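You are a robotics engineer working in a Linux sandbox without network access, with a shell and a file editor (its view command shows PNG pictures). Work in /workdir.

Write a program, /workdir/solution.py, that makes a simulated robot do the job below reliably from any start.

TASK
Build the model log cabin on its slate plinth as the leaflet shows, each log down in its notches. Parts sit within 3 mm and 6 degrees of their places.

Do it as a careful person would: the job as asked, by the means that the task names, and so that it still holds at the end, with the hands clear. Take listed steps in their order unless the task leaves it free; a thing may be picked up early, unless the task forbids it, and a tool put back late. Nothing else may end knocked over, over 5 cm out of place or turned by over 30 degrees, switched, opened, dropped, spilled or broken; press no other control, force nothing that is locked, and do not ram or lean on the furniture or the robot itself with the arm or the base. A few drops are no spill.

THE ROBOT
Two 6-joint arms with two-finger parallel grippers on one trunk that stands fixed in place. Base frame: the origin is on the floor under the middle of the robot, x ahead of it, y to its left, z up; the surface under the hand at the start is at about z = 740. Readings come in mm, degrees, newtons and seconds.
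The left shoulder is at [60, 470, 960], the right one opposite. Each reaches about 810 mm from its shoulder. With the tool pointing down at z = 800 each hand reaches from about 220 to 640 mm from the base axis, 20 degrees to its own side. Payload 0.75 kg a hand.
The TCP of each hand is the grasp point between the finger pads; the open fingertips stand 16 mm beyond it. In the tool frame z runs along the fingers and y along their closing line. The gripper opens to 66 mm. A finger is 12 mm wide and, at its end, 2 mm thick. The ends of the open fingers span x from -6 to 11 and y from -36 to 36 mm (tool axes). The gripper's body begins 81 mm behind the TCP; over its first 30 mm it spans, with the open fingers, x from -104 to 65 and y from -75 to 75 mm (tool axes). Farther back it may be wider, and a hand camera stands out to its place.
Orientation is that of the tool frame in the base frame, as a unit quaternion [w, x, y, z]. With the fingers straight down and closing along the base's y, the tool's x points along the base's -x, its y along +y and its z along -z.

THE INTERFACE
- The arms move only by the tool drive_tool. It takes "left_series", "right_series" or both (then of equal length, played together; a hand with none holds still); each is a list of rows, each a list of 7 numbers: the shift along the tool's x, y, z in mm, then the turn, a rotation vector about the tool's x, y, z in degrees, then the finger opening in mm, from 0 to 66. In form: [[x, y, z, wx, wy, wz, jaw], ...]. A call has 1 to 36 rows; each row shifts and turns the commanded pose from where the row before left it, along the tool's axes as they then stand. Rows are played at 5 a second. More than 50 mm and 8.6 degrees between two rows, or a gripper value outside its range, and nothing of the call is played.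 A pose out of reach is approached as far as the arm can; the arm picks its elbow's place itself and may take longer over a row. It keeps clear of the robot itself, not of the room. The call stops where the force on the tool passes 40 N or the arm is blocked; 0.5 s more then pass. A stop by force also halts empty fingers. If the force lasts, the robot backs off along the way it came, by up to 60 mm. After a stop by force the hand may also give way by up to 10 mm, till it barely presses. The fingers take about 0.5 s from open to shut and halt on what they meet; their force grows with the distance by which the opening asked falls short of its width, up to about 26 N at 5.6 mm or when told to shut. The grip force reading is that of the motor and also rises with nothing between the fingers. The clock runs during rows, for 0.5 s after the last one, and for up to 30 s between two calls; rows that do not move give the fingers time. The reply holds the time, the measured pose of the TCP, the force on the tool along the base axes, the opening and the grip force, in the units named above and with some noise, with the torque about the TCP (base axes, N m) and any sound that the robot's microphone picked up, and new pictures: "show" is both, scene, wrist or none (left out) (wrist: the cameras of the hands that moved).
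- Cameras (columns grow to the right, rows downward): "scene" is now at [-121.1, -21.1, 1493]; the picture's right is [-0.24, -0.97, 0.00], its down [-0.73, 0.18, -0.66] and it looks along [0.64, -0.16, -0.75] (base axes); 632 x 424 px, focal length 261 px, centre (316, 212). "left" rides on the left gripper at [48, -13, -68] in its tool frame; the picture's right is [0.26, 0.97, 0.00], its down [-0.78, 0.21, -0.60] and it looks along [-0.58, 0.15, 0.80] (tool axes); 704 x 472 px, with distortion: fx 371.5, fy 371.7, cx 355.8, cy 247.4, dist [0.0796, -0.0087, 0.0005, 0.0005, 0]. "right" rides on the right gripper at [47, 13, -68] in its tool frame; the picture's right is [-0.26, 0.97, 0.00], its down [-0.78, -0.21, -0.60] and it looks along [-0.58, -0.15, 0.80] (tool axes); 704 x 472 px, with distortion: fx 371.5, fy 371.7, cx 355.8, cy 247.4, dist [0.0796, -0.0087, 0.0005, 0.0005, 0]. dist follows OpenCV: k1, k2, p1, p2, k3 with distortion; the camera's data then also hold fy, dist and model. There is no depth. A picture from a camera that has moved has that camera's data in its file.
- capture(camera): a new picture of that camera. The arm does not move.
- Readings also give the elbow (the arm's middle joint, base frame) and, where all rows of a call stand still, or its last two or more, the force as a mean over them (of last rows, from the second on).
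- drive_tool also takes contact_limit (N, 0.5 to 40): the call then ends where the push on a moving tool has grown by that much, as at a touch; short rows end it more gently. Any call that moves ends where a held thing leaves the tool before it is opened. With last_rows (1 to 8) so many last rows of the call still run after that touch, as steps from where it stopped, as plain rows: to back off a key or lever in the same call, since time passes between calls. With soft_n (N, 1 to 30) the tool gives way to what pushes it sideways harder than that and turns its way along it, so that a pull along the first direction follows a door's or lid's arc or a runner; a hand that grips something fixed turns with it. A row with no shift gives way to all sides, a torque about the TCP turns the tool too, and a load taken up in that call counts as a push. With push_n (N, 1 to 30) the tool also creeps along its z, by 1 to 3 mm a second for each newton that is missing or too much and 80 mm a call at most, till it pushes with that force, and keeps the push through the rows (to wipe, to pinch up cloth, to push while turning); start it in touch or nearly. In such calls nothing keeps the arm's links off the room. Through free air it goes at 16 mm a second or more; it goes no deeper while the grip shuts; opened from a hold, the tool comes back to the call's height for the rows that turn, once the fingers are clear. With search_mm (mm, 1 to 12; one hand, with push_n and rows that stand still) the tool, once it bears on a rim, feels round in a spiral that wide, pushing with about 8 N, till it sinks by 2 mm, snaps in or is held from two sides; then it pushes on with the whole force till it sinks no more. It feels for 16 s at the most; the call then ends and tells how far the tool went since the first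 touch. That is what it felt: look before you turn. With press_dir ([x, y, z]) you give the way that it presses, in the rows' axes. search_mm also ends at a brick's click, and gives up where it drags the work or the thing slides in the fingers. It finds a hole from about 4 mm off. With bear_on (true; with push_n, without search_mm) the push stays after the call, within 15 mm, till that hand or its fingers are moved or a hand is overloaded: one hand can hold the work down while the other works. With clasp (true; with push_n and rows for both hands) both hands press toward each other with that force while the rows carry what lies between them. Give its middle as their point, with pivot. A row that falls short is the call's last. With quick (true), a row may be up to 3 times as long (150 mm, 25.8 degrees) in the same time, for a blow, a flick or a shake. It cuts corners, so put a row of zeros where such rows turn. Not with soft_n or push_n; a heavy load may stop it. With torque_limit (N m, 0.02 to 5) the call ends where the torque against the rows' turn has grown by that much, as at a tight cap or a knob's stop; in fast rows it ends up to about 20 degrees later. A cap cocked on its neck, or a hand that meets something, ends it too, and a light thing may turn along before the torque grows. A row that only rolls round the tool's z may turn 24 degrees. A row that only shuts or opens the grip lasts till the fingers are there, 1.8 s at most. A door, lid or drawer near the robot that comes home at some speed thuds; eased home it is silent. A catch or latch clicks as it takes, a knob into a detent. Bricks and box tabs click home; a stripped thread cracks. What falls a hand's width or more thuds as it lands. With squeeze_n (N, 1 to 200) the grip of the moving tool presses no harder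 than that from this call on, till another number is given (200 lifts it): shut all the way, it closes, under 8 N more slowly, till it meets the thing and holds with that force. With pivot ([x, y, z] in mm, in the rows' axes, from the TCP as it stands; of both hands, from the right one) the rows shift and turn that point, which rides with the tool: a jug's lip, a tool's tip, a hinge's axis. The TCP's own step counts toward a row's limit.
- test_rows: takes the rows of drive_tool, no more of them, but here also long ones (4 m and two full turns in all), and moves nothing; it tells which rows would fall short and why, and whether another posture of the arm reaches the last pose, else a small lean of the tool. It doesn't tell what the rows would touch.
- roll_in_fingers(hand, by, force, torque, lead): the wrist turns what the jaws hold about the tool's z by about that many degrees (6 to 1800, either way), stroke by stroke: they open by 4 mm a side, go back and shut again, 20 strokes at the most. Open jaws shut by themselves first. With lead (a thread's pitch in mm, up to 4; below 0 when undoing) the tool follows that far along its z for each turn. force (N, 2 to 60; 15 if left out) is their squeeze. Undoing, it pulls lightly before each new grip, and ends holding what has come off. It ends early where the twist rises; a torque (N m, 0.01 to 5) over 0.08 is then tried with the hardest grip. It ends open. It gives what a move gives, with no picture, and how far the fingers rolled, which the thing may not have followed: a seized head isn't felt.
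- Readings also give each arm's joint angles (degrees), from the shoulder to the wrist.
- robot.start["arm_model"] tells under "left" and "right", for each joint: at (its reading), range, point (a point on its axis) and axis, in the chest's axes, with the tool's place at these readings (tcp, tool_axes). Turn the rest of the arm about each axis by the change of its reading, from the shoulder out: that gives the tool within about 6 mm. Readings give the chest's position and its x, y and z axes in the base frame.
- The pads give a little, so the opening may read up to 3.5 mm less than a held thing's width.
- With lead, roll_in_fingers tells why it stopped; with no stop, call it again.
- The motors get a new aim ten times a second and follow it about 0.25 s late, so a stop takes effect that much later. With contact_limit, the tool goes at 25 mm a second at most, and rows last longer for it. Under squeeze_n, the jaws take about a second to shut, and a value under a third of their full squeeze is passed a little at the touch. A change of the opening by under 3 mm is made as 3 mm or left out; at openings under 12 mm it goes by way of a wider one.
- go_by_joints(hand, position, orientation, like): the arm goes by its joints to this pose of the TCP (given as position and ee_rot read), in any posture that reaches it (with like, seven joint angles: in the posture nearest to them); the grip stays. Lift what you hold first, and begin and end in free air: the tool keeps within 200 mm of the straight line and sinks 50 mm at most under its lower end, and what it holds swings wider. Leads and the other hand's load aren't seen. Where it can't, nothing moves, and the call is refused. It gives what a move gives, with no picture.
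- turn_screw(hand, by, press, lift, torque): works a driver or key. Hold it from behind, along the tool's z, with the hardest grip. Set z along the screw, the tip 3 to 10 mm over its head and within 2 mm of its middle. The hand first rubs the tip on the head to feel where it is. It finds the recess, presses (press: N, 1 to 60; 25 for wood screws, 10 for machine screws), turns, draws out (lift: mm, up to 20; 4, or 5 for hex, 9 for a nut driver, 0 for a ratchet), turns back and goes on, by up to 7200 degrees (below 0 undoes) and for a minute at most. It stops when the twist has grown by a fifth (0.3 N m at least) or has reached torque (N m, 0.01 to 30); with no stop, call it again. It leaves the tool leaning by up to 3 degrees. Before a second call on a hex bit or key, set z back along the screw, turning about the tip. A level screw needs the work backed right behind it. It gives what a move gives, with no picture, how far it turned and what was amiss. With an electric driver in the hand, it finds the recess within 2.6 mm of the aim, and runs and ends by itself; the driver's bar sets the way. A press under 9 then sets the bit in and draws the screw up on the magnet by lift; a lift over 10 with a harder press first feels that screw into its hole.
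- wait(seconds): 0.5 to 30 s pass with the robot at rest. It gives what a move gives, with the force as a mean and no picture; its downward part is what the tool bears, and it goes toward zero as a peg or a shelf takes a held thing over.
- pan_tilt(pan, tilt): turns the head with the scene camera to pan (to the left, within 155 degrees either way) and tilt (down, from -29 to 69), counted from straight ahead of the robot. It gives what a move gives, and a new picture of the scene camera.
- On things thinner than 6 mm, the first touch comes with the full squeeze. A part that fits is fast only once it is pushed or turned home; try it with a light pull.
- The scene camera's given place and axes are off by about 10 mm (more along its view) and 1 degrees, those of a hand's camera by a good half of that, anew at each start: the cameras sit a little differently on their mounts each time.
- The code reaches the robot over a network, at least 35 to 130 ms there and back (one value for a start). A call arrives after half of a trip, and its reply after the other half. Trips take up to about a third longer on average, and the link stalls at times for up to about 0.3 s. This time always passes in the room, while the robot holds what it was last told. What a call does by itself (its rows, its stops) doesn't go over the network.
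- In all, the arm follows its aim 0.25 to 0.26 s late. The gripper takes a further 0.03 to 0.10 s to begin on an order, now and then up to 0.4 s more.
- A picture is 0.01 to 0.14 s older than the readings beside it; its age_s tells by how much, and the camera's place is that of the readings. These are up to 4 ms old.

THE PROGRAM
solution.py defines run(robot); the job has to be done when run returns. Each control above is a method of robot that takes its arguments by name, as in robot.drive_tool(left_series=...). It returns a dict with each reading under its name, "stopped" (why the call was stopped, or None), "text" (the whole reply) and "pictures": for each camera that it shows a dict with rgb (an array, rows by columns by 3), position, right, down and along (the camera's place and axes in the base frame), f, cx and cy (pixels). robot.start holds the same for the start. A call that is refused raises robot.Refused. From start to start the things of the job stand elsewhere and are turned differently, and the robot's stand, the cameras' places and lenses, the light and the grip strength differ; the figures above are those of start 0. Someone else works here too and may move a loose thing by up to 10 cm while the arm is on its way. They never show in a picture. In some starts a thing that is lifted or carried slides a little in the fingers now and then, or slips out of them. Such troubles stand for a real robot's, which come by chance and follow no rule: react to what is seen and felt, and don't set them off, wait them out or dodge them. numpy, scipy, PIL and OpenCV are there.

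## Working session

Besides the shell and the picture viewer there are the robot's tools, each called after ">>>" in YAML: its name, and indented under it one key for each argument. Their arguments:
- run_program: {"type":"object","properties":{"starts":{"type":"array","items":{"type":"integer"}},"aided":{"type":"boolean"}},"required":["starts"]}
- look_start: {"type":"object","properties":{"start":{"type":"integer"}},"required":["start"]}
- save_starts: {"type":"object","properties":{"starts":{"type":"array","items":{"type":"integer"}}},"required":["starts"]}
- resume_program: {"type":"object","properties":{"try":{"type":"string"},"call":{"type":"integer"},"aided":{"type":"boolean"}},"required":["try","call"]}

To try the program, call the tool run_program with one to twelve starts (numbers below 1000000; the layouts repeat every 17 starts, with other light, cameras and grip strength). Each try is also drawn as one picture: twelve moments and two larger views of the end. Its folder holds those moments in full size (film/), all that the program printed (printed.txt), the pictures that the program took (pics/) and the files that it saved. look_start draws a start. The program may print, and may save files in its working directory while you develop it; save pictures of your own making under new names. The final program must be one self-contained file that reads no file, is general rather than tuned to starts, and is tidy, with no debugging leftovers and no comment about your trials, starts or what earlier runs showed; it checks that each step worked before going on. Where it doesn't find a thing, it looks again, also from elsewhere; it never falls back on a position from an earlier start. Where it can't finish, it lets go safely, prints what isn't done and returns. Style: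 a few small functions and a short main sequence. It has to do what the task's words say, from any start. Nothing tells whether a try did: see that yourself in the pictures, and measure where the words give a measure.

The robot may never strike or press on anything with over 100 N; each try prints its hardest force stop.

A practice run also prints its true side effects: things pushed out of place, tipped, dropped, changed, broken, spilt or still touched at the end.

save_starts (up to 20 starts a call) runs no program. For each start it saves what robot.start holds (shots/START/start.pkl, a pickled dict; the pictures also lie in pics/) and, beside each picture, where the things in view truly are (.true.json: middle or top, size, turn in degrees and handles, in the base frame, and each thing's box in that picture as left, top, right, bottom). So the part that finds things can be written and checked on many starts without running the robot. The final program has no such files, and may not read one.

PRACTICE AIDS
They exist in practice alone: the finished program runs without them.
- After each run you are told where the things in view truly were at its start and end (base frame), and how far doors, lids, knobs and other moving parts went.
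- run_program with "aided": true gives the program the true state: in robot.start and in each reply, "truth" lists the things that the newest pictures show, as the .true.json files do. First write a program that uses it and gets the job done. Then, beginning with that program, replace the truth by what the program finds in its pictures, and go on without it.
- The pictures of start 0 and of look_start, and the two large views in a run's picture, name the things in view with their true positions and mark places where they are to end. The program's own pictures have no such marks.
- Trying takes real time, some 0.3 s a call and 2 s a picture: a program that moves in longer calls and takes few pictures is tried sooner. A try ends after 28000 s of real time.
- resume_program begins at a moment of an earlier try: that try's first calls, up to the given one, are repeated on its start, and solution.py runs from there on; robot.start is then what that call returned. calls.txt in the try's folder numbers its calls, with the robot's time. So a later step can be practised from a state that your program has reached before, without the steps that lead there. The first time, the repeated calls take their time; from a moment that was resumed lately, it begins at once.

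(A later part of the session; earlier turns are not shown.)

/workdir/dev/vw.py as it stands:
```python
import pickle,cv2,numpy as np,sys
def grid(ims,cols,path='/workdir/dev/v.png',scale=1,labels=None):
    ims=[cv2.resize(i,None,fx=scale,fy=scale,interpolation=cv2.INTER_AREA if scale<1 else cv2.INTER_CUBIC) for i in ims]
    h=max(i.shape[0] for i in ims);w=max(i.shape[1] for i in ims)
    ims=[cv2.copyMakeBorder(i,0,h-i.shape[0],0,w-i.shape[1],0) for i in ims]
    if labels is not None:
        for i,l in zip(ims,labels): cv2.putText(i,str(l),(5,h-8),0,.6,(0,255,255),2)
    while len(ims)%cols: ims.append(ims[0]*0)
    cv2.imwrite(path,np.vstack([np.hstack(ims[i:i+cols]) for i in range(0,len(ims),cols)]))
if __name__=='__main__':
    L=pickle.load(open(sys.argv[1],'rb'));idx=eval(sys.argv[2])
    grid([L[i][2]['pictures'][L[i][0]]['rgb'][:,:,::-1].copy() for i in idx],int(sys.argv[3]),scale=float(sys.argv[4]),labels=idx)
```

```bash
cd /workdir; sed -n 1440,1900p runs/038_start166/out.txt | grep -v "creep" | cut -c1-170 | awk 'BEGIN{n=0} /sink/{n++; if(n%6!=0) next} {print}' | head -150
```

```text
  gap 25.0 26.0
    slack [ 0. -1.  0.] [ 0.2  -1.34 -0.5   0.35 -0.14 -0.26] [264.68 -59.92 763.84]
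    slack [ 0. -1.  0.] [ 0.19 -1.61 -0.46  0.56 -0.26 -0.32] [264.41 -60.17 763.74]
    slack [ 0. -1.  0.] [ 0.15 -1.68 -0.39  0.42  0.04 -0.49] [265.79 -58.59 765.48]
  seating 1.5 direct 1.5 onward 18.0
    resync right [-0.2  -1.44 -0.67 -0.02  0.    0.23]
STOPPED time: 2414.8
left_position: [340.3, 319.3, 980.8]
left_ee_rot: [0.004, 0.001, 1.0, 0.0]
left_wrist_force: [3.3, -1.4, 1.3]
left_ft_torque: [0.05, 0.04, -0.01]
left_finger_gap: 66.0
left_grip_force: 0.1
left_joint angles: [28.4, -5.8, 0.0, 112.0, -0.2, 73.4, 28.3]
left_elbow: [86.0, 456.0, 1263.9]
right_position: [281.5, -122.1, 882.9]
right_ee_rot: [-0.139, 0.883, -0.443, -0.068]
right_wrist_force: [-1.0, -0.5, -0.5]
right_ft_torque: [0.06, 0.01, 0.02]
right_finger_gap: 0.0
right_grip_force: 19.9
right_joint angles: [52.4, 10.9, 0.0, 113.7, 15.9, 42.2, -84.9]
right_elbow: [130.1, -379.0, 1243.1]
right joints allow a turn about the tool's z of: [260.0, -90.0]
chest position: [0.0, 0.0, 959.9]
chest axes: [[1.0, 0.0, 0.0], [0.0, 1.0, 0.0], [0.0, 0.0, 1.0]]
head pan, tilt: [-16.2, 59.8]
stopped in row 5 (right hand): the held thing left the tool; the commanded pose is now the measured one
TROUBLE the right hand lost its part call 1618 
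    slack [-0. -1. -0.] [-0.03 -1.38 -0.18  0.01  0.   -0.04] [ 283.66 -109.01  879.89]
    slack [-0. -1. -0.] [-0.02 -1.64 -0.21 -0.1  -0.12  0.04] [ 283.15 -109.32  879.71]
    slack [-0. -1. -0.] [ 0.01 -1.86 -0.15 -0.48 -0.2   0.4 ] [ 282.7  -108.61  880.38]
    slack [-0. -1. -0.] [-0.01 -1.97 -0.19 -0.08 -0.19 -0.15] [ 283.27 -109.22  881.09]
    resync right [-0.16 -1.33 -0.98 -0.29  0.31  0.23]
    resync left [ 0.17 -0.84 -0.41 -0.23  0.35  0.12]
plinth 0.80 [-0.05 -0.26  0.22 -0.07 -0.06 -0.07]
INSPECT 16 roof 0.79 0.80 [-0.11  0.72 -0.16 -0.12 -0.03 -0.03] off 0.8 rise 0.0 call 1648
  ALL 0.4 1.3 0.6 0.8 0.7 0.2 0.3 0.7 0.8 0.1 0.8 0.4 0.9 0.4 0.6 0.6 0.8 tilt [-0.   -0.01] z 740.0
    resync right [-0.06 -0.77 -0.45 -0.21  0.02  0.23]
    resync left [ 0.09 -0.96 -0.19 -0.06 -0.04  0.11]
  explain | leaflet 21035/21873 0.84 [ 539. -264.  744.] [-0.01 -0.    1.  ]
  explain | chimney 893/881 0.70 [249. -82. 751.] [-0.    1.    0.05]
  explain | flagpole 247/34 0.74 [455.  15. 749.] [-0. -0.  1.]
survey leaflet 0.83 | chimney 0.73 | flagpole 0.73
STEP 17 chimney call 1699 time 2596.3 cpu 234 12:02:50
plan right chimney [248.61 -81.6  750.89] cost 47.6 grip 40 jaw 38 [  63.66   42.59   96.      4.91   40.98 -137.29] [-0.05 -0.02 -1.  ] cant 0
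  seen 0.72 [ 0.5  -0.12  0.   -0.    0.   -0.21] call 1703
    slack [0. 1. 0.] [ 0.08 -0.51 -0.19  0.03 -0.41 -0.5 ] [238.17 -86.97 822.97]
    slack [0. 1. 0.] [ 0.03 -0.4  -0.13  0.05 -0.16 -0.44] [238.35 -86.06 822.14]
  gap 20.9 21.8
    slack [ 0. -1.  0.] [ 0.3  -1.31 -0.05 -0.04 -0.22  0.03] [235.3  -88.52 760.02]
    slack [ 0. -1.  0.] [ 0.3  -1.54 -0.07 -0.04 -0.22  0.04] [235.3  -88.62 760.12]
    slack [ 0. -1.  0.] [ 0.23 -1.74 -0.07  0.21 -0.3  -0.23] [235.36 -88.72 760.54]
    slack [ 0. -1.  0.] [ 0.25 -1.79 -0.02  0.16 -0.31 -0.29] [235.86 -87.73 762.19]
  seating 44.2 direct 44.2 onward 52.0
    resync right [-0.06 -1.75 -0.15  0.31 -0.2  -0.12]
  watch [ -99.6    62.83   40.5    65.18   66.63 -119.1 ] [  3.09 376.88 112.9 ]
  cabin 0.76 [ 0.04 -0.02 -0.01 -0.    0.01 -0.  ] [-0.14  0.66  2.18 -0.04  0.2  -0.1 ]
  hold 0.59 0.60 [ 1.15 -0.06  0.01 -0.41 -0.97  0.19] call 1731
  aim: vs nominal [ 1.11 -0.06 -0.72 -0.41 -0.81  0.19] seat [-0.13  0.53 -0.13 -0.12 -0.03 -0.03] part [-1.24 -0.98 43.43 -0.23  0.69  0.89] rise 43.7
    slack [ 0.  1. -0.] [-0.25 -0.45 -0.17  0.14  0.1   0.22] [ 407.36 -272.97  935.44]
    slack [ 0.  1. -0.] [-0.21 -0.38 -0.01  0.35  0.38  0.14] [ 407.96 -273.26  933.54]
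    sink 1.4 -> 9.4 owed 0.0 caught 0 [ 0.05  0.06  0.   -0.41 -0.2   0.27] [0. 0.] [-2.9, 0.2, 2.6]
    sink 0.1 -> 7.8 owed 2.8 caught 3 [-0.26  0.1   0.   -1.02 -0.09  0.07] [-0.23 -0.44] [0.7, -0.2, 4.2]
    sink 0.1 -> 7.9 owed 3.6 caught 9 [-0.8   0.11  0.   -0.48  0.19 -0.02] [0.49 0.86] [-3.6, 0.5, 6.5]
    sink 0.1 -> 7.9 owed 4.1 caught 15 [-0.58 -0.09  0.   -0.19  0.26  0.26] [-1.31 -0.05] [5.3, -0.5, 4.1]
    sink 0.1 -> 7.4 owed 4.3 caught 21 [ 1.53  0.6   0.    0.09 -0.17 -0.27] [ 0.31 -1.53] [1.7, 1.3, 6.2]
    sink 0.1 -> 7.6 owed 5.1 caught 27 [-1.77  0.44  0.   -0.24  0.08  0.08] [1.77 0.23] [-4.1, -3.4, 8.8]
    sink 0.1 -> 7.5 owed 5.6 caught 33 [-2.77 -0.69  0.   -0.06  0.26  0.37] [0.2  1.97] [0.3, -3.1, 7.4]
    sink 0.1 -> 7.4 owed 6.0 caught 39 [ 1.5  -1.42  0.    0.14 -0.08  0.26] [-1.94  0.94] [4.8, -1.0, 6.8]
  SUNK 7.2 caught 41 [ 1.82 -1.59  0.    0.14 -0.08  0.14]
  cabin 0.75 [ 0.41 -0.34  0.65 -0.11 -0.04 -0.12] [ 0.01  0.24  4.36  0.04  0.48 -0.09]
  hold 0.60 0.60 [-0.03 -0.   -0.37 -0.04  0.27 -0.01] call 1789
  aim: vs nominal [ 1.09 -0.06 -1.08 -0.46 -0.53  0.18] seat [-0.99  0.13 -0.13 -0.12 -0.03 -0.3 ] part [-1.01 -0.85  7.62 -0.14 -0.55 -0.24] rise 7.9
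    slack [-0. -1.  0.] [ 0.54 -0.87  0.11 -0.91  0.24 -0.21] [ 404.93 -271.95  900.31]
  cabin 0.74 [-0.    0.04 -0.7  -0.04  0.02  0.  ] [ 0.63  0.15  2.41 -0.07  0.27 -0.04]
  hold 0.59 0.60 [-0.11 -0.01 -0.09 -0.12  1.31  0.21] call 1800
  aim: vs nominal [ 0.97 -0.07 -1.17 -0.57  0.77  0.4 ] seat [-1.62 -0.64 -0.13 -0.12 -0.03 -0.75] part [-1.76  0.62 43.    0.06 -1.63  0.16] rise 43.5
    slack [ 0.  1. -0.] [-0.33 -0.81 -0.1   0.2   0.55  0.14] [ 408.37 -272.04  936.09]
    slack [ 0.  1. -0.] [-0.33 -0.58 -0.15  0.12  0.53  0.15] [ 408.38 -272.03  936.01]
    slack [ 0.  1. -0.] [-0.39 -0.38 -0.19  0.18  0.51 -0.09] [ 407.78 -271.66  935.53]
    slack [ 0.  1. -0.] [-0.35 -0.34 -0.1   0.31  0.44 -0.07] [ 407.68 -271.89  934.46]
    sink 1.4 -> 11.9 owed 1.5 caught 0 [-1.34  0.4   0.    0.33  0.07  0.28] [0. 0.] [-3.7, 0.0, 4.1]
    sink 0.1 -> 8.3 owed 0.0 caught 4 [ 2.38 -0.11  0.    0.26 -0.07 -0.51] [ 0.11 -0.6 ] [-1.7, 0.8, 2.5]
    sink 0.1 -> 7.6 owed 4.2 caught 6 [-0.06 -0.14  0.   -0.55  0.19 -0.12] [ 0.75 -0.23] [-6.6, -1.5, 9.4]
    sink 0.1 -> 7.5 owed 4.8 caught 12 [-1.83 -0.2   0.   -0.36  0.25  0.27] [-0.67  0.95] [1.1, -1.3, 7.8]
    sink 0.1 -> 7.1 owed 4.9 caught 18 [ 1.27  0.42  0.   -0.09 -0.15  0.56] [-0.85 -1.17] [5.9, -0.2, 7.4]
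    sink 0.1 -> 7.3 owed 5.8 caught 24 [ 0.38  0.65  0.   -0.14  0.11 -0.67] [ 1.39 -0.94] [-4.2, -1.9, 10.5]
    sink 0.1 -> 7.1 owed 6.2 caught 30 [-2.    0.4   0.   -0.12  0.01  0.03] [1.29 1.37] [-4.2, -1.4, 12.0]
    sink 0.1 -> 7.1 owed 6.7 caught 36 [-1.88 -0.85  0.    0.05  0.31  0.44] [-1.04  1.79] [4.5, -0.2, 8.9]
  SUNK 7.0 caught 41 [ 1.74 -1.48  0.    0.31  0.12 -0.09]
  cabin 0.74 [-0.8  -0.09  0.56  0.05  0.01  0.04] [-0.36 -0.16  3.54  0.07  0.34 -0.08]
  hold 0.59 0.59 [ 0.32  0.04 -0.07  0.02 -1.09 -0.11] call 1863
  aim: vs nominal [ 1.29 -0.03 -1.24 -0.55 -0.32  0.28] seat [-2.82 -0.95 -0.14 -0.12 -0.03 -1.2 ] part [-2.81 -3.32  7.89  0.14  0.85 -0.63] rise 8.3
    slack [-0. -1.  0.] [ 0.8  -0.93 -0.07 -1.19 -0.15  0.21] [ 404.04 -270.62  900.7 ]
    slack [-0. -1.  0.] [ 0.76 -1.19  0.08 -0.63 -0.07 -0.05] [ 403.1  -270.31  900.93]
    slack [-0. -1.  0.] [ 0.72 -1.35  0.02 -0.62  0.04  0.03] [ 402.9  -270.09  901.03]
  cabin 0.73 [ 0.    0.03 -0.36 -0.02  0.04  0.  ] [ 0.18 -0.12  4.69 -0.    0.52 -0.03]
  hold 0.58 0.58 [-0.39 -0.03 -0.08  0.04  1.3   0.13] call 1875
  aim: vs nominal [ 0.9  -0.05 -1.32 -0.51  0.98  0.42] seat [-3.28 -1.66 -0.13 -0.12 -0.03 -1.33] part [-2.71 -1.07 43.75  0.24 -0.36 -0.66] rise 44.0
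    slack [ 0.  1. -0.] [-0.16 -0.82  0.02  0.14  0.22  0.04] [ 406.56 -271.4   937.2 ]
    slack [ 0.  1. -0.] [-0.21 -0.55  0.04  0.34  0.33 -0.16] [ 406.05 -271.03  936.69]
    slack [ 0.  1. -0.] [-0.21 -0.37  0.02  0.28  0.23 -0.19] [ 405.95 -271.04  936.61]
    slack [ 0.  1. -0.] [-0.2  -0.31  0.02  0.27  0.3  -0.16] [ 406.07 -271.13  935.25]
    sink 1.4 -> 15.5 owed 0.0 caught 0 [ 0.2   0.22  0.   -0.02 -0.03 -0.15] [0. 0.] [-3.6, -0.2, 3.0]
    sink 1.4 -> 8.3 owed 0.0 caught 0 [ 0.27  0.28  0.   -0.32  0.09  0.01] [0. 0.] [-5.2, -1.3, 5.0]
    sink 0.1 -> 8.0 owed 5.3 caught 2 [-1.39 -0.13  0.   -0.85  0.28  0.09] [-0.33 -0.11] [-4.0, -1.9, 12.3]
    sink 0.1 -> 7.8 owed 5.6 caught 8 [-1.13  0.    0.   -0.43 -0.02 -0.23] [0.75 0.54] [-0.3, -0.1, 9.1]
    sink 0.1 -> 7.7 owed 6.1 caught 14 [-0.93 -0.08  0.   -0.26 -0.08 -0.17] [-1.21  0.35] [1.6, -0.7, 8.5]
    sink 0.1 -> 7.3 owed 6.4 caught 20 [ 1.62  0.28  0.   -0.23  0.08 -0.34] [-0.1  -1.52] [4.1, 0.8, 9.9]
    sink 0.1 -> 7.9 owed 7.5 caught 26 [ 0.13  0.34  0.    0.21 -0.21 -0.31] [ 1.74 -0.19] [-7.7, -0.9, 12.9]
    sink 0.1 -> 7.7 owed 7.9 caught 32 [-2.67  0.09  0.   -0.01  0.26  0.17] [0.6  1.85] [-1.8, -2.0, 12.6]
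    sink 0.1 -> 7.8 owed 8.7 caught 38 [-0.49 -0.99  0.    0.21  0.15  0.28] [-1.7   1.28] [6.5, -1.6, 9.9]
  SUNK 7.7 caught 41 [ 2.37 -1.18  0.    0.18  0.14 -0.17]
  cabin 0.75 [-0.52 -0.13  0.4  -0.02 -0.    0.03] [-0.21  0.02  3.93  0.01  0.4  -0.09]
  hold 0.56 0.56 [ 0.29  0.04  0.35 -0.01 -1.58 -0.11] call 1938
  aim: vs nominal [ 1.19 -0.01 -0.97 -0.53 -0.6   0.3 ] seat [-4.33 -2.2  -0.13 -0.12 -0.03 -1.85] part [-4.58 -4.65  8.02  0.21  1.38 -1.1 ] rise 8.5
    slack [-0. -1.  0.] [ 1.01 -0.67 -0.04 -1.28 -0.03 -0.05] [ 401.71 -268.79  900.76]
TROUBLE the chimney does not go in call 1948 
    resync left [ 0.16 -1.06 -0.52  0.66  0.16 -0.18]
    resync right [-0.24 -1.51  0.03  0.2   0.07  0.63]
STEP 17 chimney call 1954 time 2849.8 cpu 240 12:13:17
  seating 36.2 direct 34.3 onward 42.0
pass cost 47.5 grip 18 [ 65.12  44.45  78.44 -57.09  27.07  52.8 ] [-29.21  71.    56.25 -83.65  99.41 -28.21] [387.43  48.32 878.86]
  hold 0.62 0.63 [ 0.07  0.03  0.2   0.14 -0.52 -0.05] [ 0.23  0.21 -0.71  0.02  0.28 -0.13  0.01] call 1959
    slack [-1. -0.  1.] [-0.13 -2.14  0.03 -0.38  0.07  0.39] [434.33 115.92 879.25]
    slack [-1. -0.  0.] [-0.24 -2.19 -0.06 -0.36  0.04  0.12] [433.94 116.01 878.62]
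    slack [-1. -0.  0.] [-0.38 -2.01 -0.45 -0.31  0.16 -0.06] [433.57 116.22 878.7 ]
    slack [-1. -0.  0.] [-0.46 -2.02 -0.33 -0.4   0.16 -0.04] [433.45 115.9  878.81]
    slack [-1. -0.  0.] [-0.32 -1.99 -0.41 -0.38  0.3   0.01] [431.95 114.06 878.51]
  gap 25.0 26.0
    slack [ 0. -1.  1.] [ 0.08 -1.36 -0.34  0.41  0.11 -0.63] [385.92  42.97 877.54]
    slack [ 0. -1.  1.] [ 0.09 -1.58 -0.13  0.22  0.05 -0.34] [385.71  42.35 877.13]
    slack [ 0. -1.  1.] [ 0.08 -1.87 -0.22  0.37  0.03 -0.58] [385.32  41.28 875.57]
    slack [ 0. -1.  0.] [ 0.06 -1.98 -0.22  0.26 -0.3  -0.45] [385.62  40.45 876.82]
  seating inf direct inf onward 34.0
pass cost 38.9 grip 42 [-30.53  55.29  78.75 -82.5   81.38 -37.67] [60.61 46.61 65.4  -6.11 40.42  5.27] [380.88  79.92 891.97]
  hold 0.79 0.80 [-1.15  0.03  0.52  0.07 -0.76  0.07] [ 0.55 -0.08 -0.51  0.    0.01  0.09  0.05] call 1990
    slack [-0.  1. -0.] [-0.28 -0.36 -1.05  0.22  0.15 -0.19] [351.44  34.48 915.36]
  gap 20.9 21.8
    slack [ 1. -0.  0.] [ 0.12 -1.71 -0.21 -0.5   0.37  0.16] [380.84  81.36 884.68]
    slack [ 1. -0.  0.] [ 0.23 -1.64 -0.41 -0.32  0.54  0.03] [380.97  81.4  884.56]
    slack [ 1. -0.  0.] [ 0.37 -1.65 -0.4  -0.31  0.54  0.04] [380.97  81.3  884.56]
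    slack [ 1. -0.  0.] [ 0.43 -1.66 -0.5  -0.33  0.52 -0.09] [380.88  81.89 884.04]
  seating 18.1 direct 21.3 onward 44.8
    resync right [-0.21 -0.61 -0.83  0.02  0.41  0.12]
  watch [-55.74  45.02  69.66 -68.77  32.56  -0.15] [  12.63  235.57 -131.75]
  cabin 0.80 [ 0.15 -1.05  0.29 -0.06 -0.05 -0.09] [ 3.   -0.81  3.37  0.39  0.64 -0.1 ]
  hold 0.24 0.29 [ -4.41  -0.01   2.65   0.21 -14.54  -0.16] call 2017
TROUBLE the chimney does not show in the hand call 2017 
```

```bash
cd /workdir; cat src/a_geometry.py src/b_parts.py
```

```text
"""Builds the model log cabin from the parts on the table, guided by the hand cameras. Units: mm and degrees."""
import itertools
from collections import namedtuple
from contextlib import suppress
from functools import cache, cached_property, reduce

import cv2
import numpy as np
from numpy.linalg import inv, norm
from scipy.linalg import block_diag
from scipy.spatial import ConvexHull
from scipy.spatial.distance import cdist
from scipy.spatial.transform import Rotation

X, Y, Z = np.eye(3)


class Failed(Exception):
    """A step did not work."""


# ---------------------------------------------------------------- geometry

def unit(v):
    return v / np.maximum(norm(v, axis=-1, keepdims=True), 1e-9)


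def rot(v):
    return Rotation.from_rotvec(np.radians(v).reshape(-1, 3)).as_matrix().reshape(np.shape(v) + (3,))


def pose(p=(0, 0, 0), R=np.eye(3)):
    T = np.zeros(np.broadcast_shapes(np.shape(p)[:-1], R.shape[:-2]) + (4, 4))
    T[..., :3, :3], T[..., :3, 3], T[..., 3, 3] = R, p, 1
    return T


def turn(v):
    return pose(R=rot(v))


def apply(T, p):
    return np.asarray(p) @ np.swapaxes(T[..., :3, :3], -1, -2) + (T[..., None, :3, 3] if np.ndim(p) > 1 else T[..., :3, 3])


def nudge(T, d):
    """T shifted by d[:3] and turned by d[3:6] about its own origin."""
    return pose(T[..., :3, 3] + d[..., :3], rot(d[..., 3:6]) @ T[..., :3, :3])


def offset(A, B):
    """The nudge that takes B to A."""
    R = A[..., :3, :3] @ np.swapaxes(B[..., :3, :3], -1, -2)
    return np.concatenate([A[..., :3, 3] - B[..., :3, 3], Rotation.from_matrix(R).as_rotvec(degrees=True)], -1)


def meet(eye, rays, height):
    """Where rays from the eye come down to a height."""
    return eye + rays * ((height - eye[2]) / np.minimum(rays[..., 2], -1e-3))[..., None]


# ---------------------------------------------------------------- the kit

TABLE = 740.
FLOORS = TABLE + np.array([0, 9.3, 16.2])  # the table, the trays and the slate
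WOOD, LOG, SLATE, WHITE, PAPER, GREY, PALE, RED, GREEN, GOLD, BLUE, BLACK, MASK = range(13)
# For each paint: log(red / green), log(green / blue), the spread of these, and its usual brightness.
PAINT = np.array([[.22, .32, .07, 150], [.48, .33, .09, 130], [-.05, .03, .05, 105], [.02, .03, .05, 200],
                  [.02, .01, .05, 210], [-.02, -.04, .05, 100], [-.02, -.02, .05, 130], [.72, .17, .13, 90],
                  [-.3, .25, .1, 85], [.2, 1., .3, 140], [-.4, -.55, .25, 80], [.02, .03, .15, 35],
                  [.02, .03, .15, 35]], np.float32)
PAD = np.array([3.3, 0, 9.])  # where a part sits between the fingers, in the tool frame


class Shape:
    """A union of painted convex pieces, each given by its corners."""

    def __init__(self, pieces):
        self.pieces = [(paint, ConvexHull(corners)) for paint, corners in pieces]
        self.paints = np.array([paint for paint, _ in pieces])
        self.corners = np.vstack([corners for _, corners in pieces])
        self.low, self.high = self.corners.min(0), self.corners.max(0)
        self.size = norm(self.high - self.low)
        self.faces = [h.equations[np.unique(h.equations.round(3) + 0., axis=0, return_index=True)[1]]
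                      for _, h in self.pieces]
        self.starts = np.cumsum([0] + [len(f) for f in self.faces[:-1]])
        self.planes = np.vstack(self.faces).astype(np.float32)

    def distances(self, p):
        """How far the points lie outside each piece."""
        return np.maximum.reduceat(p @ self.planes[:, :3].T + self.planes[:, 3], self.starts, 1)

    def paint_at(self, p):
        d = self.distances(p)
        return np.where(d.min(1) < 1e-3, self.paints[d.argmin(1)], -1)

    @cached_property
    def edges(self):
        """Points along the edges that can show, and the edges' directions there."""
        points, ways = [], []
        for (_, hull), faces in zip(self.pieces, self.faces):
            on = np.abs(hull.points @ faces[:, :3].T + faces[:, 3]) < 1e-3
            for i, j in zip(*np.nonzero(np.triu(on.T.astype(int) @ on, 1) > 1)):
                a, b = max(itertools.combinations(hull.points[on[:, i] & on[:, j]], 2), key=lambda e: norm(e[0] - e[1]))
                n = int(min(norm(b - a) / 2 + .4, 12 + norm(b - a) / 8))
                points += [a + (b - a) * (s + .5) / n for s in range(n)]
                ways += [unit(b - a)] * n
        points, ways = np.array(points), np.array(ways)
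        side = .2 * unit(np.cross(ways, [.31, .57, .76]))
        ring = np.array([self.paint_at(points + np.cos(t) * side + np.sin(t) * np.cross(ways, side))
                         for t in np.arange(24) * np.pi / 12])
        air = (ring < 0).sum(0)
        shows = (air > 0) & ((air != 12) | (np.where(ring < 0, 99, ring).min(0) != ring.max(0)))
        return points[shows], ways[shows]

    @cached_property
    def skin(self):
        """Points spread over the surface in random order, with their normals and paints."""
        rng = np.random.default_rng(0)
        corners = np.vstack([h.points[h.simplices] for _, h in self.pieces])
        normals = np.vstack([h.equations[:, :3] for _, h in self.pieces])
        paints = np.concatenate([[paint] * len(h.simplices) for paint, h in self.pieces])
        area = norm(np.cross(corners[:, 1] - corners[:, 0], corners[:, 2] - corners[:, 0]), axis=1)
        share = area / np.sqrt(np.bincount(paints, area)[paints]) * (paints != MASK)
        k = rng.choice(len(area), 4000, p=share / share.sum())
        points = np.einsum('nk,nkc->nc', rng.dirichlet([.7] * 3, len(k)), corners[k])
        bare = np.flatnonzero(self.paint_at(points + .3 * normals[k]) < 0)[:600]
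        return points[bare], normals[k[bare]], paints[k[bare]]

    def cast(self, T, rays):
        """Depth, paint and normal of the first surface on each ray; T is the pose in the camera's frame."""
        normals = (self.planes[:, :3] @ T[:3, :3].T).astype(np.float32)
        slope = rays.astype(np.float32) @ normals.T + np.float32(1e-12)
        t = (normals @ T[:3, 3] - self.planes[:, 3]).astype(np.float32) / slope
        front = np.where(slope < 0, t, -np.inf)
        enter = np.maximum.reduceat(front, self.starts, 1)
        leave = np.minimum.reduceat(np.where(slope < 0, np.inf, t), self.starts, 1)
        enter[(enter > leave) | (enter < 0)] = np.inf
        depth = enter.min(1)
        return depth, self.paints[enter.argmin(1)], normals[(front == depth[:, None]).argmax(1)]


class Kind(Shape):
    """A sort of thing: how many there are, the paint it is spotted by, the ways it can rest and the turns that leave it
    looking the same, how it can be gripped, and how deep it goes into its seat."""

    def __init__(self, name, count, paint, pieces, rests=(), alike=(), grips=(), entry=0):
        super().__init__(pieces)
        self.name, self.count, self.paint, self.grips, self.entry = name, count, paint, grips, entry
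        self.rests, self.alike = rot([0 * Z, *rests]), turn([0 * Z, *alike])
        if grips:
            tools, self.widths, self.costs = map(np.array, zip(*grips))
            self.tools = self.alike[:, None] @ tools


def grips(points, width, leans, about=(0, 0, 0), cost=0.):
    """Tool pose in a part's frame, width and cost of grips from above that close along y, lean about that line and are
    then turned by about."""
    return [(pose(point, rot(about) @ rot(lean * Y) @ rot(spin * Z) @ rot(180 * Y)) @ pose(-PAD), width, cost)
            for point in points for lean in leans for spin in (0, 180)]


def box(x, y, z):
    return np.array(list(itertools.product(*[v if np.ndim(v) else (-v, v) for v in (x, y, z)])), float)


def lathe(radii, heights):
    return np.array([(r * np.cos(t), r * np.sin(t), z) for r, z in np.broadcast(radii, heights)
                     for t in np.arange(12) * np.pi / 6])


def frame(paint, outer, inner, z, at=(0, 0, 0)):
    walls = box(outer[0], (inner[1], outer[1]), z), box((inner[0], outer[0]), inner[1], z)
    return [(paint, wall * [s, s, 1] + at) for wall in walls for s in (1, -1)]


def between_notches(half, notch):
    return (-half, -notch - 10.6), (10.6 - notch, notch - 10.6), (notch + 10.6, half)


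def log(half, notch, at=(0, 0, 0)):
    ribs = [np.vstack([box(x, 8.85, [s * 5.]), box(x, 4.5, [s * 9.35])])
            for x in between_notches(half, notch) for s in (1, -1)]
    return [(LOG, piece + at) for piece in [np.vstack([box(half, 9.85, 4), box(half, 8.85, 5)]), *ribs]]


def log_kind(name, count, half, notch):
    holds = [grip for x in (0, notch - 21, 21 - notch) for roll in (0, 45, 90, 135) for lean in range(-30, 31, 15)
             for grip in grips([rot(roll * X) @ (x, 0, abs(lean) / 10)], 19.7, [lean], roll * X, 3 * (x != 0) + (lean / 25) ** 2)]
    return Kind(name, count, LOG, log(half, notch), [45 * X, 90 * X, 135 * X], [180 * X, 180 * Y, 180 * Z], holds, 4.4)


def gable():
    feet = [box(x, 9.65, (0, 4.3)) for x in between_notches(62.5, 40.15)]
    side = np.vstack([box([10.8], 9.65, (4.3, 44.7)), box([62.5], 9.65, (4.3, 13.5))])
    return [(LOG, piece) for piece in [box(10.8, 9.65, (4.3, 28.9)), side, side * [-1, 1, 1], *feet]]


def roof():
    side = np.vstack([box(90.2, [0], (43.9, 47.9)), box(90.2, [70.2], [4.3]), box(90.2, [68.5], [0])])
    return [(GREY, side), (GREY, side * [1, -1, 1]), (RED, box((-90, 31.8), 5.7, (43.9, 62.8))),
            (PALE, box(11.5, 11.5, (38, 50)) + 52 * X), *frame(PALE, (16.1, 16.1), (11.5, 11.5), (38, 60.8), 52 * X)]


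def flagpole():
    bands = (WHITE, 0, 92.1), (GOLD, 92.1, 103.7), (BLUE, 103.7, 116.3), (WHITE, 116.3, 124)
    ball = np.radians(range(-75, 76, 30))
    return [(paint, lathe(4.15, z)) for paint, *z in bands] + [(GOLD, lathe(4.9 * np.cos(ball), 126.9 + 4.9 * np.sin(ball)))]


def plinth():
    return [(SLATE, box(120, (-107.2, 82.6), (3.5, 16.2))), *log(80, 58, (0, 40.15, SILL)), *log(80, 58, (0, -40.15, SILL)),
            (WHITE, lathe(11.2, (16.2, 34.8)) + SOCKET), (BLACK, lathe(4.4, (34, 34.82)) + SOCKET),
            *frame(WHITE, (21.5, 7.7), (17.5, 3.5), (16.2, 26.6), SLOT), (WHITE, box(21.4, (-80.6, -66.4), (16.2, 21.6)))]


def finger(side, gap=0):
    def section(z, back, strut):
        middle, half, face = 3.61 - .077 * (16 - z), 4.8 + .282 * (16 - z), .1 * (15 - z)
        return box((middle + strut * half, middle + strut * (half - 9.6)), (face, back), [z])
    struts = [(BLACK, np.vstack([section(z, back, s) for z, back in ((15.64, 2.1), (-29.85, 21.75), (-42, 26.2))]))
              for s in (1, -1)]
    knuckle = np.vstack([box((-x, x), (2, 28), [z]) for x, z in ((21, -36), (30, -46), (34, -55), (34, -66), (28, -82))])
    return [(paint, (piece + gap / 2 * Y) * [1, side, 1]) for paint, piece in [*struts, (MASK, knuckle)]]


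# The plinth's frame lies on the table under the middle of the cabin; the door faces -y.
SILL, COURSE, SOCKET, SLOT = 16.65, 9.95, np.array([-97.1, -84.4, 0]), np.array([0, -58.7, 0])
PLINTH = Kind('plinth', 1, SLATE, plinth())
LEAFLET = Kind('leaflet', 1, PAPER, [(PAPER, np.vstack([box((0, 3), 210, [0]), box((148, 151), 210, [259])])),
                                     (MASK, np.vstack([box((3, 178), 210, [0]), box([151], 210, [259])]))])
LONG = log_kind('long log', 7, 80, 58)
SHORT = log_kind('short log', 6, 62.5, 40.15)
LOGS = LONG, SHORT
GABLE = Kind('gable', 2, LOG, gable(), [90 * X], [180 * Z], entry=4.4,
             grips=grips([19 * Z], 19.3, range(-30, 31, 15)) + grips([14.5 * Z], 28.9, [0], 90 * X, cost=3)
             + grips([(32, 0, 17), (-32, 0, 17)], 19.3, range(0, 360, 30), cost=3))
ROOF = Kind('roof', 1, RED, roof(), entry=5, grips=grips([(2, 0, 56)], 11.4, range(-30, 31, 15)))
DOOR = Kind('door', 1, GREEN, [(GREEN, box(16.7, 2.86, (0, 57.5))), (WHITE, box(9.3, 2.9, (35, 51)))], [90 * X], [180 * Z],
            entry=9.3, grips=grips([(0, 4.5, 48)], 33.4, range(10, 91, 10), 90 * Z)
            + grips([50 * Z], 5.7, range(-60, 61, 20)) + grips([10 * Z], 5.7, range(90, 271, 30), cost=2)
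            + grips([(0, 4.5, 29)], 33.4, range(60, 121, 15), 90 * Z, cost=5))
CHIMNEY = Kind('chimney', 1, RED, [(RED, box(10.9, 10.9, (0, 43.5))), (WHITE, box(13, 13, (43.5, 47)))], [87 * X],
               [a * Z for a in (90, 180, 270)], entry=10.5,
               grips=grips([44 * Z], 26, range(-90, 91, 15)) + grips([12 * Z], 21.8, range(60, 301, 30), cost=2))
FLAGPOLE = Kind('flagpole', 1, BLUE, flagpole(), [90 * X], [a * Z for a in range(20, 360, 20)], entry=17.5,
                grips=grips([108 * Z], 8.2, range(0, 121, 15)) + grips([70 * Z], 8.2, range(30, 121, 15))
                + grips([30 * Z], 8.2, range(60, 121, 15), cost=5))
STANDS = {DOOR: Kind('door holder', 0, WOOD, frame(MASK, (22.8, 8.7), (19, 5), (0, 10.2))),
          FLAGPOLE: Kind('pole holder', 0, WOOD, frame(MASK, (14, 14), (5, 5), (0, 19.5)))}
PARTS = [ROOF, CHIMNEY, DOOR, FLAGPOLE, GABLE, LONG, SHORT]
KINDS = [PLINTH, LEAFLET, *PARTS]
FINGERS = {side: Shape(finger(side)) for side in (1, -1)}
PALM = Shape([(BLACK, box(38, 75, (-112, -81))), (BLACK, box((-104, 65), 32, (-230, -81)))])


Step = namedtuple('Step', 'kind seat bearers hides', defaults=[(), ()])


def leaflet_steps():
    """The parts in the leaflet's order, each with its pose in the plinth's frame and the steps that it rests on and hides."""
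    steps, eaves = [], SILL + 6 * COURSE + .8
    for course in range(1, 7):
        z, below = SILL + course * COURSE, range(len(steps))[-2:]
        steps += [Step(SHORT, pose((58 * s, 0, z), rot(90 * Z)), below, below) if course % 2
                  else Step(LONG, pose((0, 40.15 * s, z)), below, below) for s in (1, -1)]
    return steps + [Step(DOOR, pose(SLOT + 17.6 * Z)),
                    *(Step(GABLE, pose((x, 0, eaves), rot(90 * Z)), (10, 11), (10, 11)) for x in (58, -58)),
                    Step(LONG, pose((eaves + 33.65) * Z), (13, 14), (13, 14)),
                    Step(ROOF, pose((eaves + 8.9) * Z), (13, 14, 15), (12, 15)),
                    Step(CHIMNEY, pose((52, 0, eaves + 59)), (16,)),
                    Step(FLAGPOLE, pose(SOCKET + 17.3 * Z))]


STEPS = leaflet_steps()
```

```bash
cd /workdir; cat dev/t39.py; cat dev/off.py; ls runs/038_start166/pics | awk -F_ '$1>=1590 && $1<=2020' | tr '\n' ' '
```

```text
import sys;sys.path.insert(0,'/workdir/dev')
from off import *
run=sys.argv[1];V={n:view_at(run,n) for n in eval(sys.argv[2])}
grid([draw(v,b.things) for b,v in V.values()],int(sys.argv[3]),scale=float(sys.argv[4]),labels=list(V))
import sys,pickle,json,types,time;sys.path.insert(0,'/workdir')
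import solution as S
from solution import *
from vw import grid
S.P=print
def records(run):
    f=open(f'/workdir/runs/{run}/rec.pkl','rb')
    while True:
        try: name,k,r=pickle.load(f)
        except EOFError: return
        for p in r.get('pictures',{}).values(): p['rgb']=cv2.imdecode(p['rgb'],1)
        yield name,k,r
def truth(n):
    return [({'cabin plinth':PLINTH,'long log':LONG,'short log':SHORT,'gable':GABLE}[x['name']],np.array(x['centre']),x['yaw']) for x in json.load(open(f'/workdir/shots/{n%17}/pics/000_scene.true.json'))['things']]
def draw(v,things,k=1):
    im=cv2.resize(np.clip(v.rgb[:,:,::-1]*1.15,0,255).astype(np.uint8),None,fx=k,fy=k,interpolation=cv2.INTER_CUBIC);sc=v.scene(things)
    for t in sc:
        p,o,a,b=v.outline(t,sc)
        for uv,m,m2 in zip(v.pixels(p),a,b): cv2.circle(im,tuple(np.round(((uv+.5)*k-.5)*8).astype(int).tolist()),6,(0,255,0) if m!=m2 else (255,128,0),-1,cv2.LINE_AA,3)
    return im
def pics(run):
    return {i:r['pictures'][k['camera']] for i,(n,k,r) in enumerate(records(run)) if n=='capture'}
import glob,os
def rebuild(run,calls,at=None):
    """views at these calls from the checkpoints"""
    cps=sorted(int(f.split('_')[-1][:-4]) for f in glob.glob(f'/workdir/runs/{run}/bench_*.pkl'));B={};out={}
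    f=open(f'/workdir/runs/{run}/rec.pkl','rb')
    for i in range(max(calls)+1):
        n,k,r=pickle.load(f)
        if 'left_ee_rot' in r: last=r
        if i in calls and n=='capture':
            c=at or max([c for c in cps if c<i] or cps[:1])
            if c not in B: B[c]=restore(f'/workdir/runs/{run}/bench_{c}.pkl',None)
            b=B[c];[a.read(last) for a in b.arms];a=b.arms[k['camera']=='left'];p=r['pictures'][a.name];p['rgb']=cv2.imdecode(p['rgb'],1)
            out[i]=b,View(p,a,b.other(a))
    return out

def view_at(run,n):
    b=restore(f'/workdir/runs/{run}/st/{n}.pkl',None);p=pickle.load(open(f'/workdir/runs/{run}/st/{n}.pic','rb'));p['rgb']=cv2.imdecode(p['rgb'],1)
    a=b.arms[p['name']=='left'];return b,View(p,a,b.other(a))
def shots(run): return sorted(int(os.path.basename(f)[:-4]) for f in glob.glob(f'/workdir/runs/{run}/st/*.pic'))
import functools
@functools.cache
def new_balance(run,name):
    C=[]
    for n in shots(run):
        p=pickle.load(open(f'/workdir/runs/{run}/st/{n}.pic','rb'))
        if p['name']==name: C.append(cv2.blur(cv2.imdecode(p['rgb'],1).astype(np.float32),(5,5))[::5,::5])
        if len(C)==6: break
    return white_balance(np.vstack(C))
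def view_at(run,n):
    b=restore(f'/workdir/runs/{run}/st/{n}.pkl',None);p=pickle.load(open(f'/workdir/runs/{run}/st/{n}.pic','rb'));p['rgb']=cv2.imdecode(p['rgb'],1)
    a=b.arms[p['name']=='left']
    if shots(run)[0]<10: a.balance=new_balance(run,a.name)
    return b,View(p,a,b.other(a))
1593_right.json 1593_right.png 1619_left.json 1619_left.png 1620_right.json 1620_right.png 1636_left.json 1636_left.png 1637_right.json 1637_right.png 1651_right.json 1651_right.png 1653_right.json 1653_right.png 1655_right.json 1655_right.png 1662_right.json 1662_right.png 1702_right.json 1702_right.png 1704_right.json 1704_right.png 1706_right.json 1706_right.png 1708_left.json 1708_left.png 1711_right.json 1711_right.png 1713_right.json 1713_right.png 1716_right.json 1716_right.png 1721_right.json 1721_right.png 1723_right.json 1723_right.png 1725_right.json 1725_right.png 1727_right.json 1727_right.png 1730_right.json 1730_right.png 1732_right.json 1732_right.png 1735_left.json 1735_left.png 1737_left.json 1737_left.png 1739_left.json 1739_left.png 1741_left.json 1741_left.png 1743_left.json 1743_left.png 1746_right.json 1746_right.png 1748_right.json 1748_right.png 1750_right.json 1750_right.png 1752_right.json 1752_right.png 1754_right.json 1754_right.png 1756_right.json 1756_right.png 1758_right.json 1758_right.png 1760_right.json 1760_right.png 1762_right.json 1762_right.png 1765_left.json 1765_left.png 1767_left.json 1767_left.png 1772_right.json 1772_right.png 1799_left.json 1799_left.png 1800_right.json 1800_right.png 1857_left.json 1857_left.png 1858_right.json 1858_right.png 1868_left.json 1868_left.png 1869_right.json 1869_right.png 1932_left.json 1932_left.png 1933_right.json 1933_right.png 1944_left.json 1944_left.png 1945_right.json 1945_right.png 2007_left.json 2007_left.png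 2008_right.json 2008_right.png 2018_left.json 2018_left.png 
```

```bash
cd /workdir; export OMP_NUM_THREADS=1 OPENBLAS_NUM_THREADS=1; ls runs/038_start166/st | grep pic | sed 's/.pic//' | sort -n | awk '$1>=1590 && $1<=2030' | tr '\n' ' '; python dev/t39.py 038_start166 "[1702,1729,1730,1787,1788,1958]" 2 1.0
```

```text
1595 1635 1637 1639 1641 1644 1646 1648 1653 1655 1657 1659 1662 1664 1667 1669 1671 1673 1675 1678 1680 1682 1684 1686 1688 1690 1692 1694 1697 1699 1703 1730 1731 1788 1789 1799 1800 1862 1863 1874 1875 1937 1938 1948 1958 1959 1989 1990 2016 2017 Traceback (most recent call last):
  File "/workdir/dev/t39.py", line 3, in <module>
    run=sys.argv[1];V={n:view_at(run,n) for n in eval(sys.argv[2])}
                         ~~~~~~~^^^^^^^
  File "/workdir/dev/off.py", line 52, in view_at
    b=restore(f'/workdir/runs/{run}/st/{n}.pkl',None);p=pickle.load(open(f'/workdir/runs/{run}/st/{n}.pic','rb'));p['rgb']=cv2.imdecode(p['rgb'],1)
  File "/workdir/solution.py", line 1693, in restore
    return u(open(path, 'rb')).load()
             ~~~~^^^^^^^^^^^^
FileNotFoundError: [Errno 2] No such file or directory: '/workdir/runs/038_start166/st/1702.pkl'
```

```bash
cd /workdir; export OMP_NUM_THREADS=1 OPENBLAS_NUM_THREADS=1; python dev/t39.py 038_start166 "[1703,1730,1731,1788,1789,1958,1959,1990,2017]" 3 0.8
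```

```text
(no output)
```

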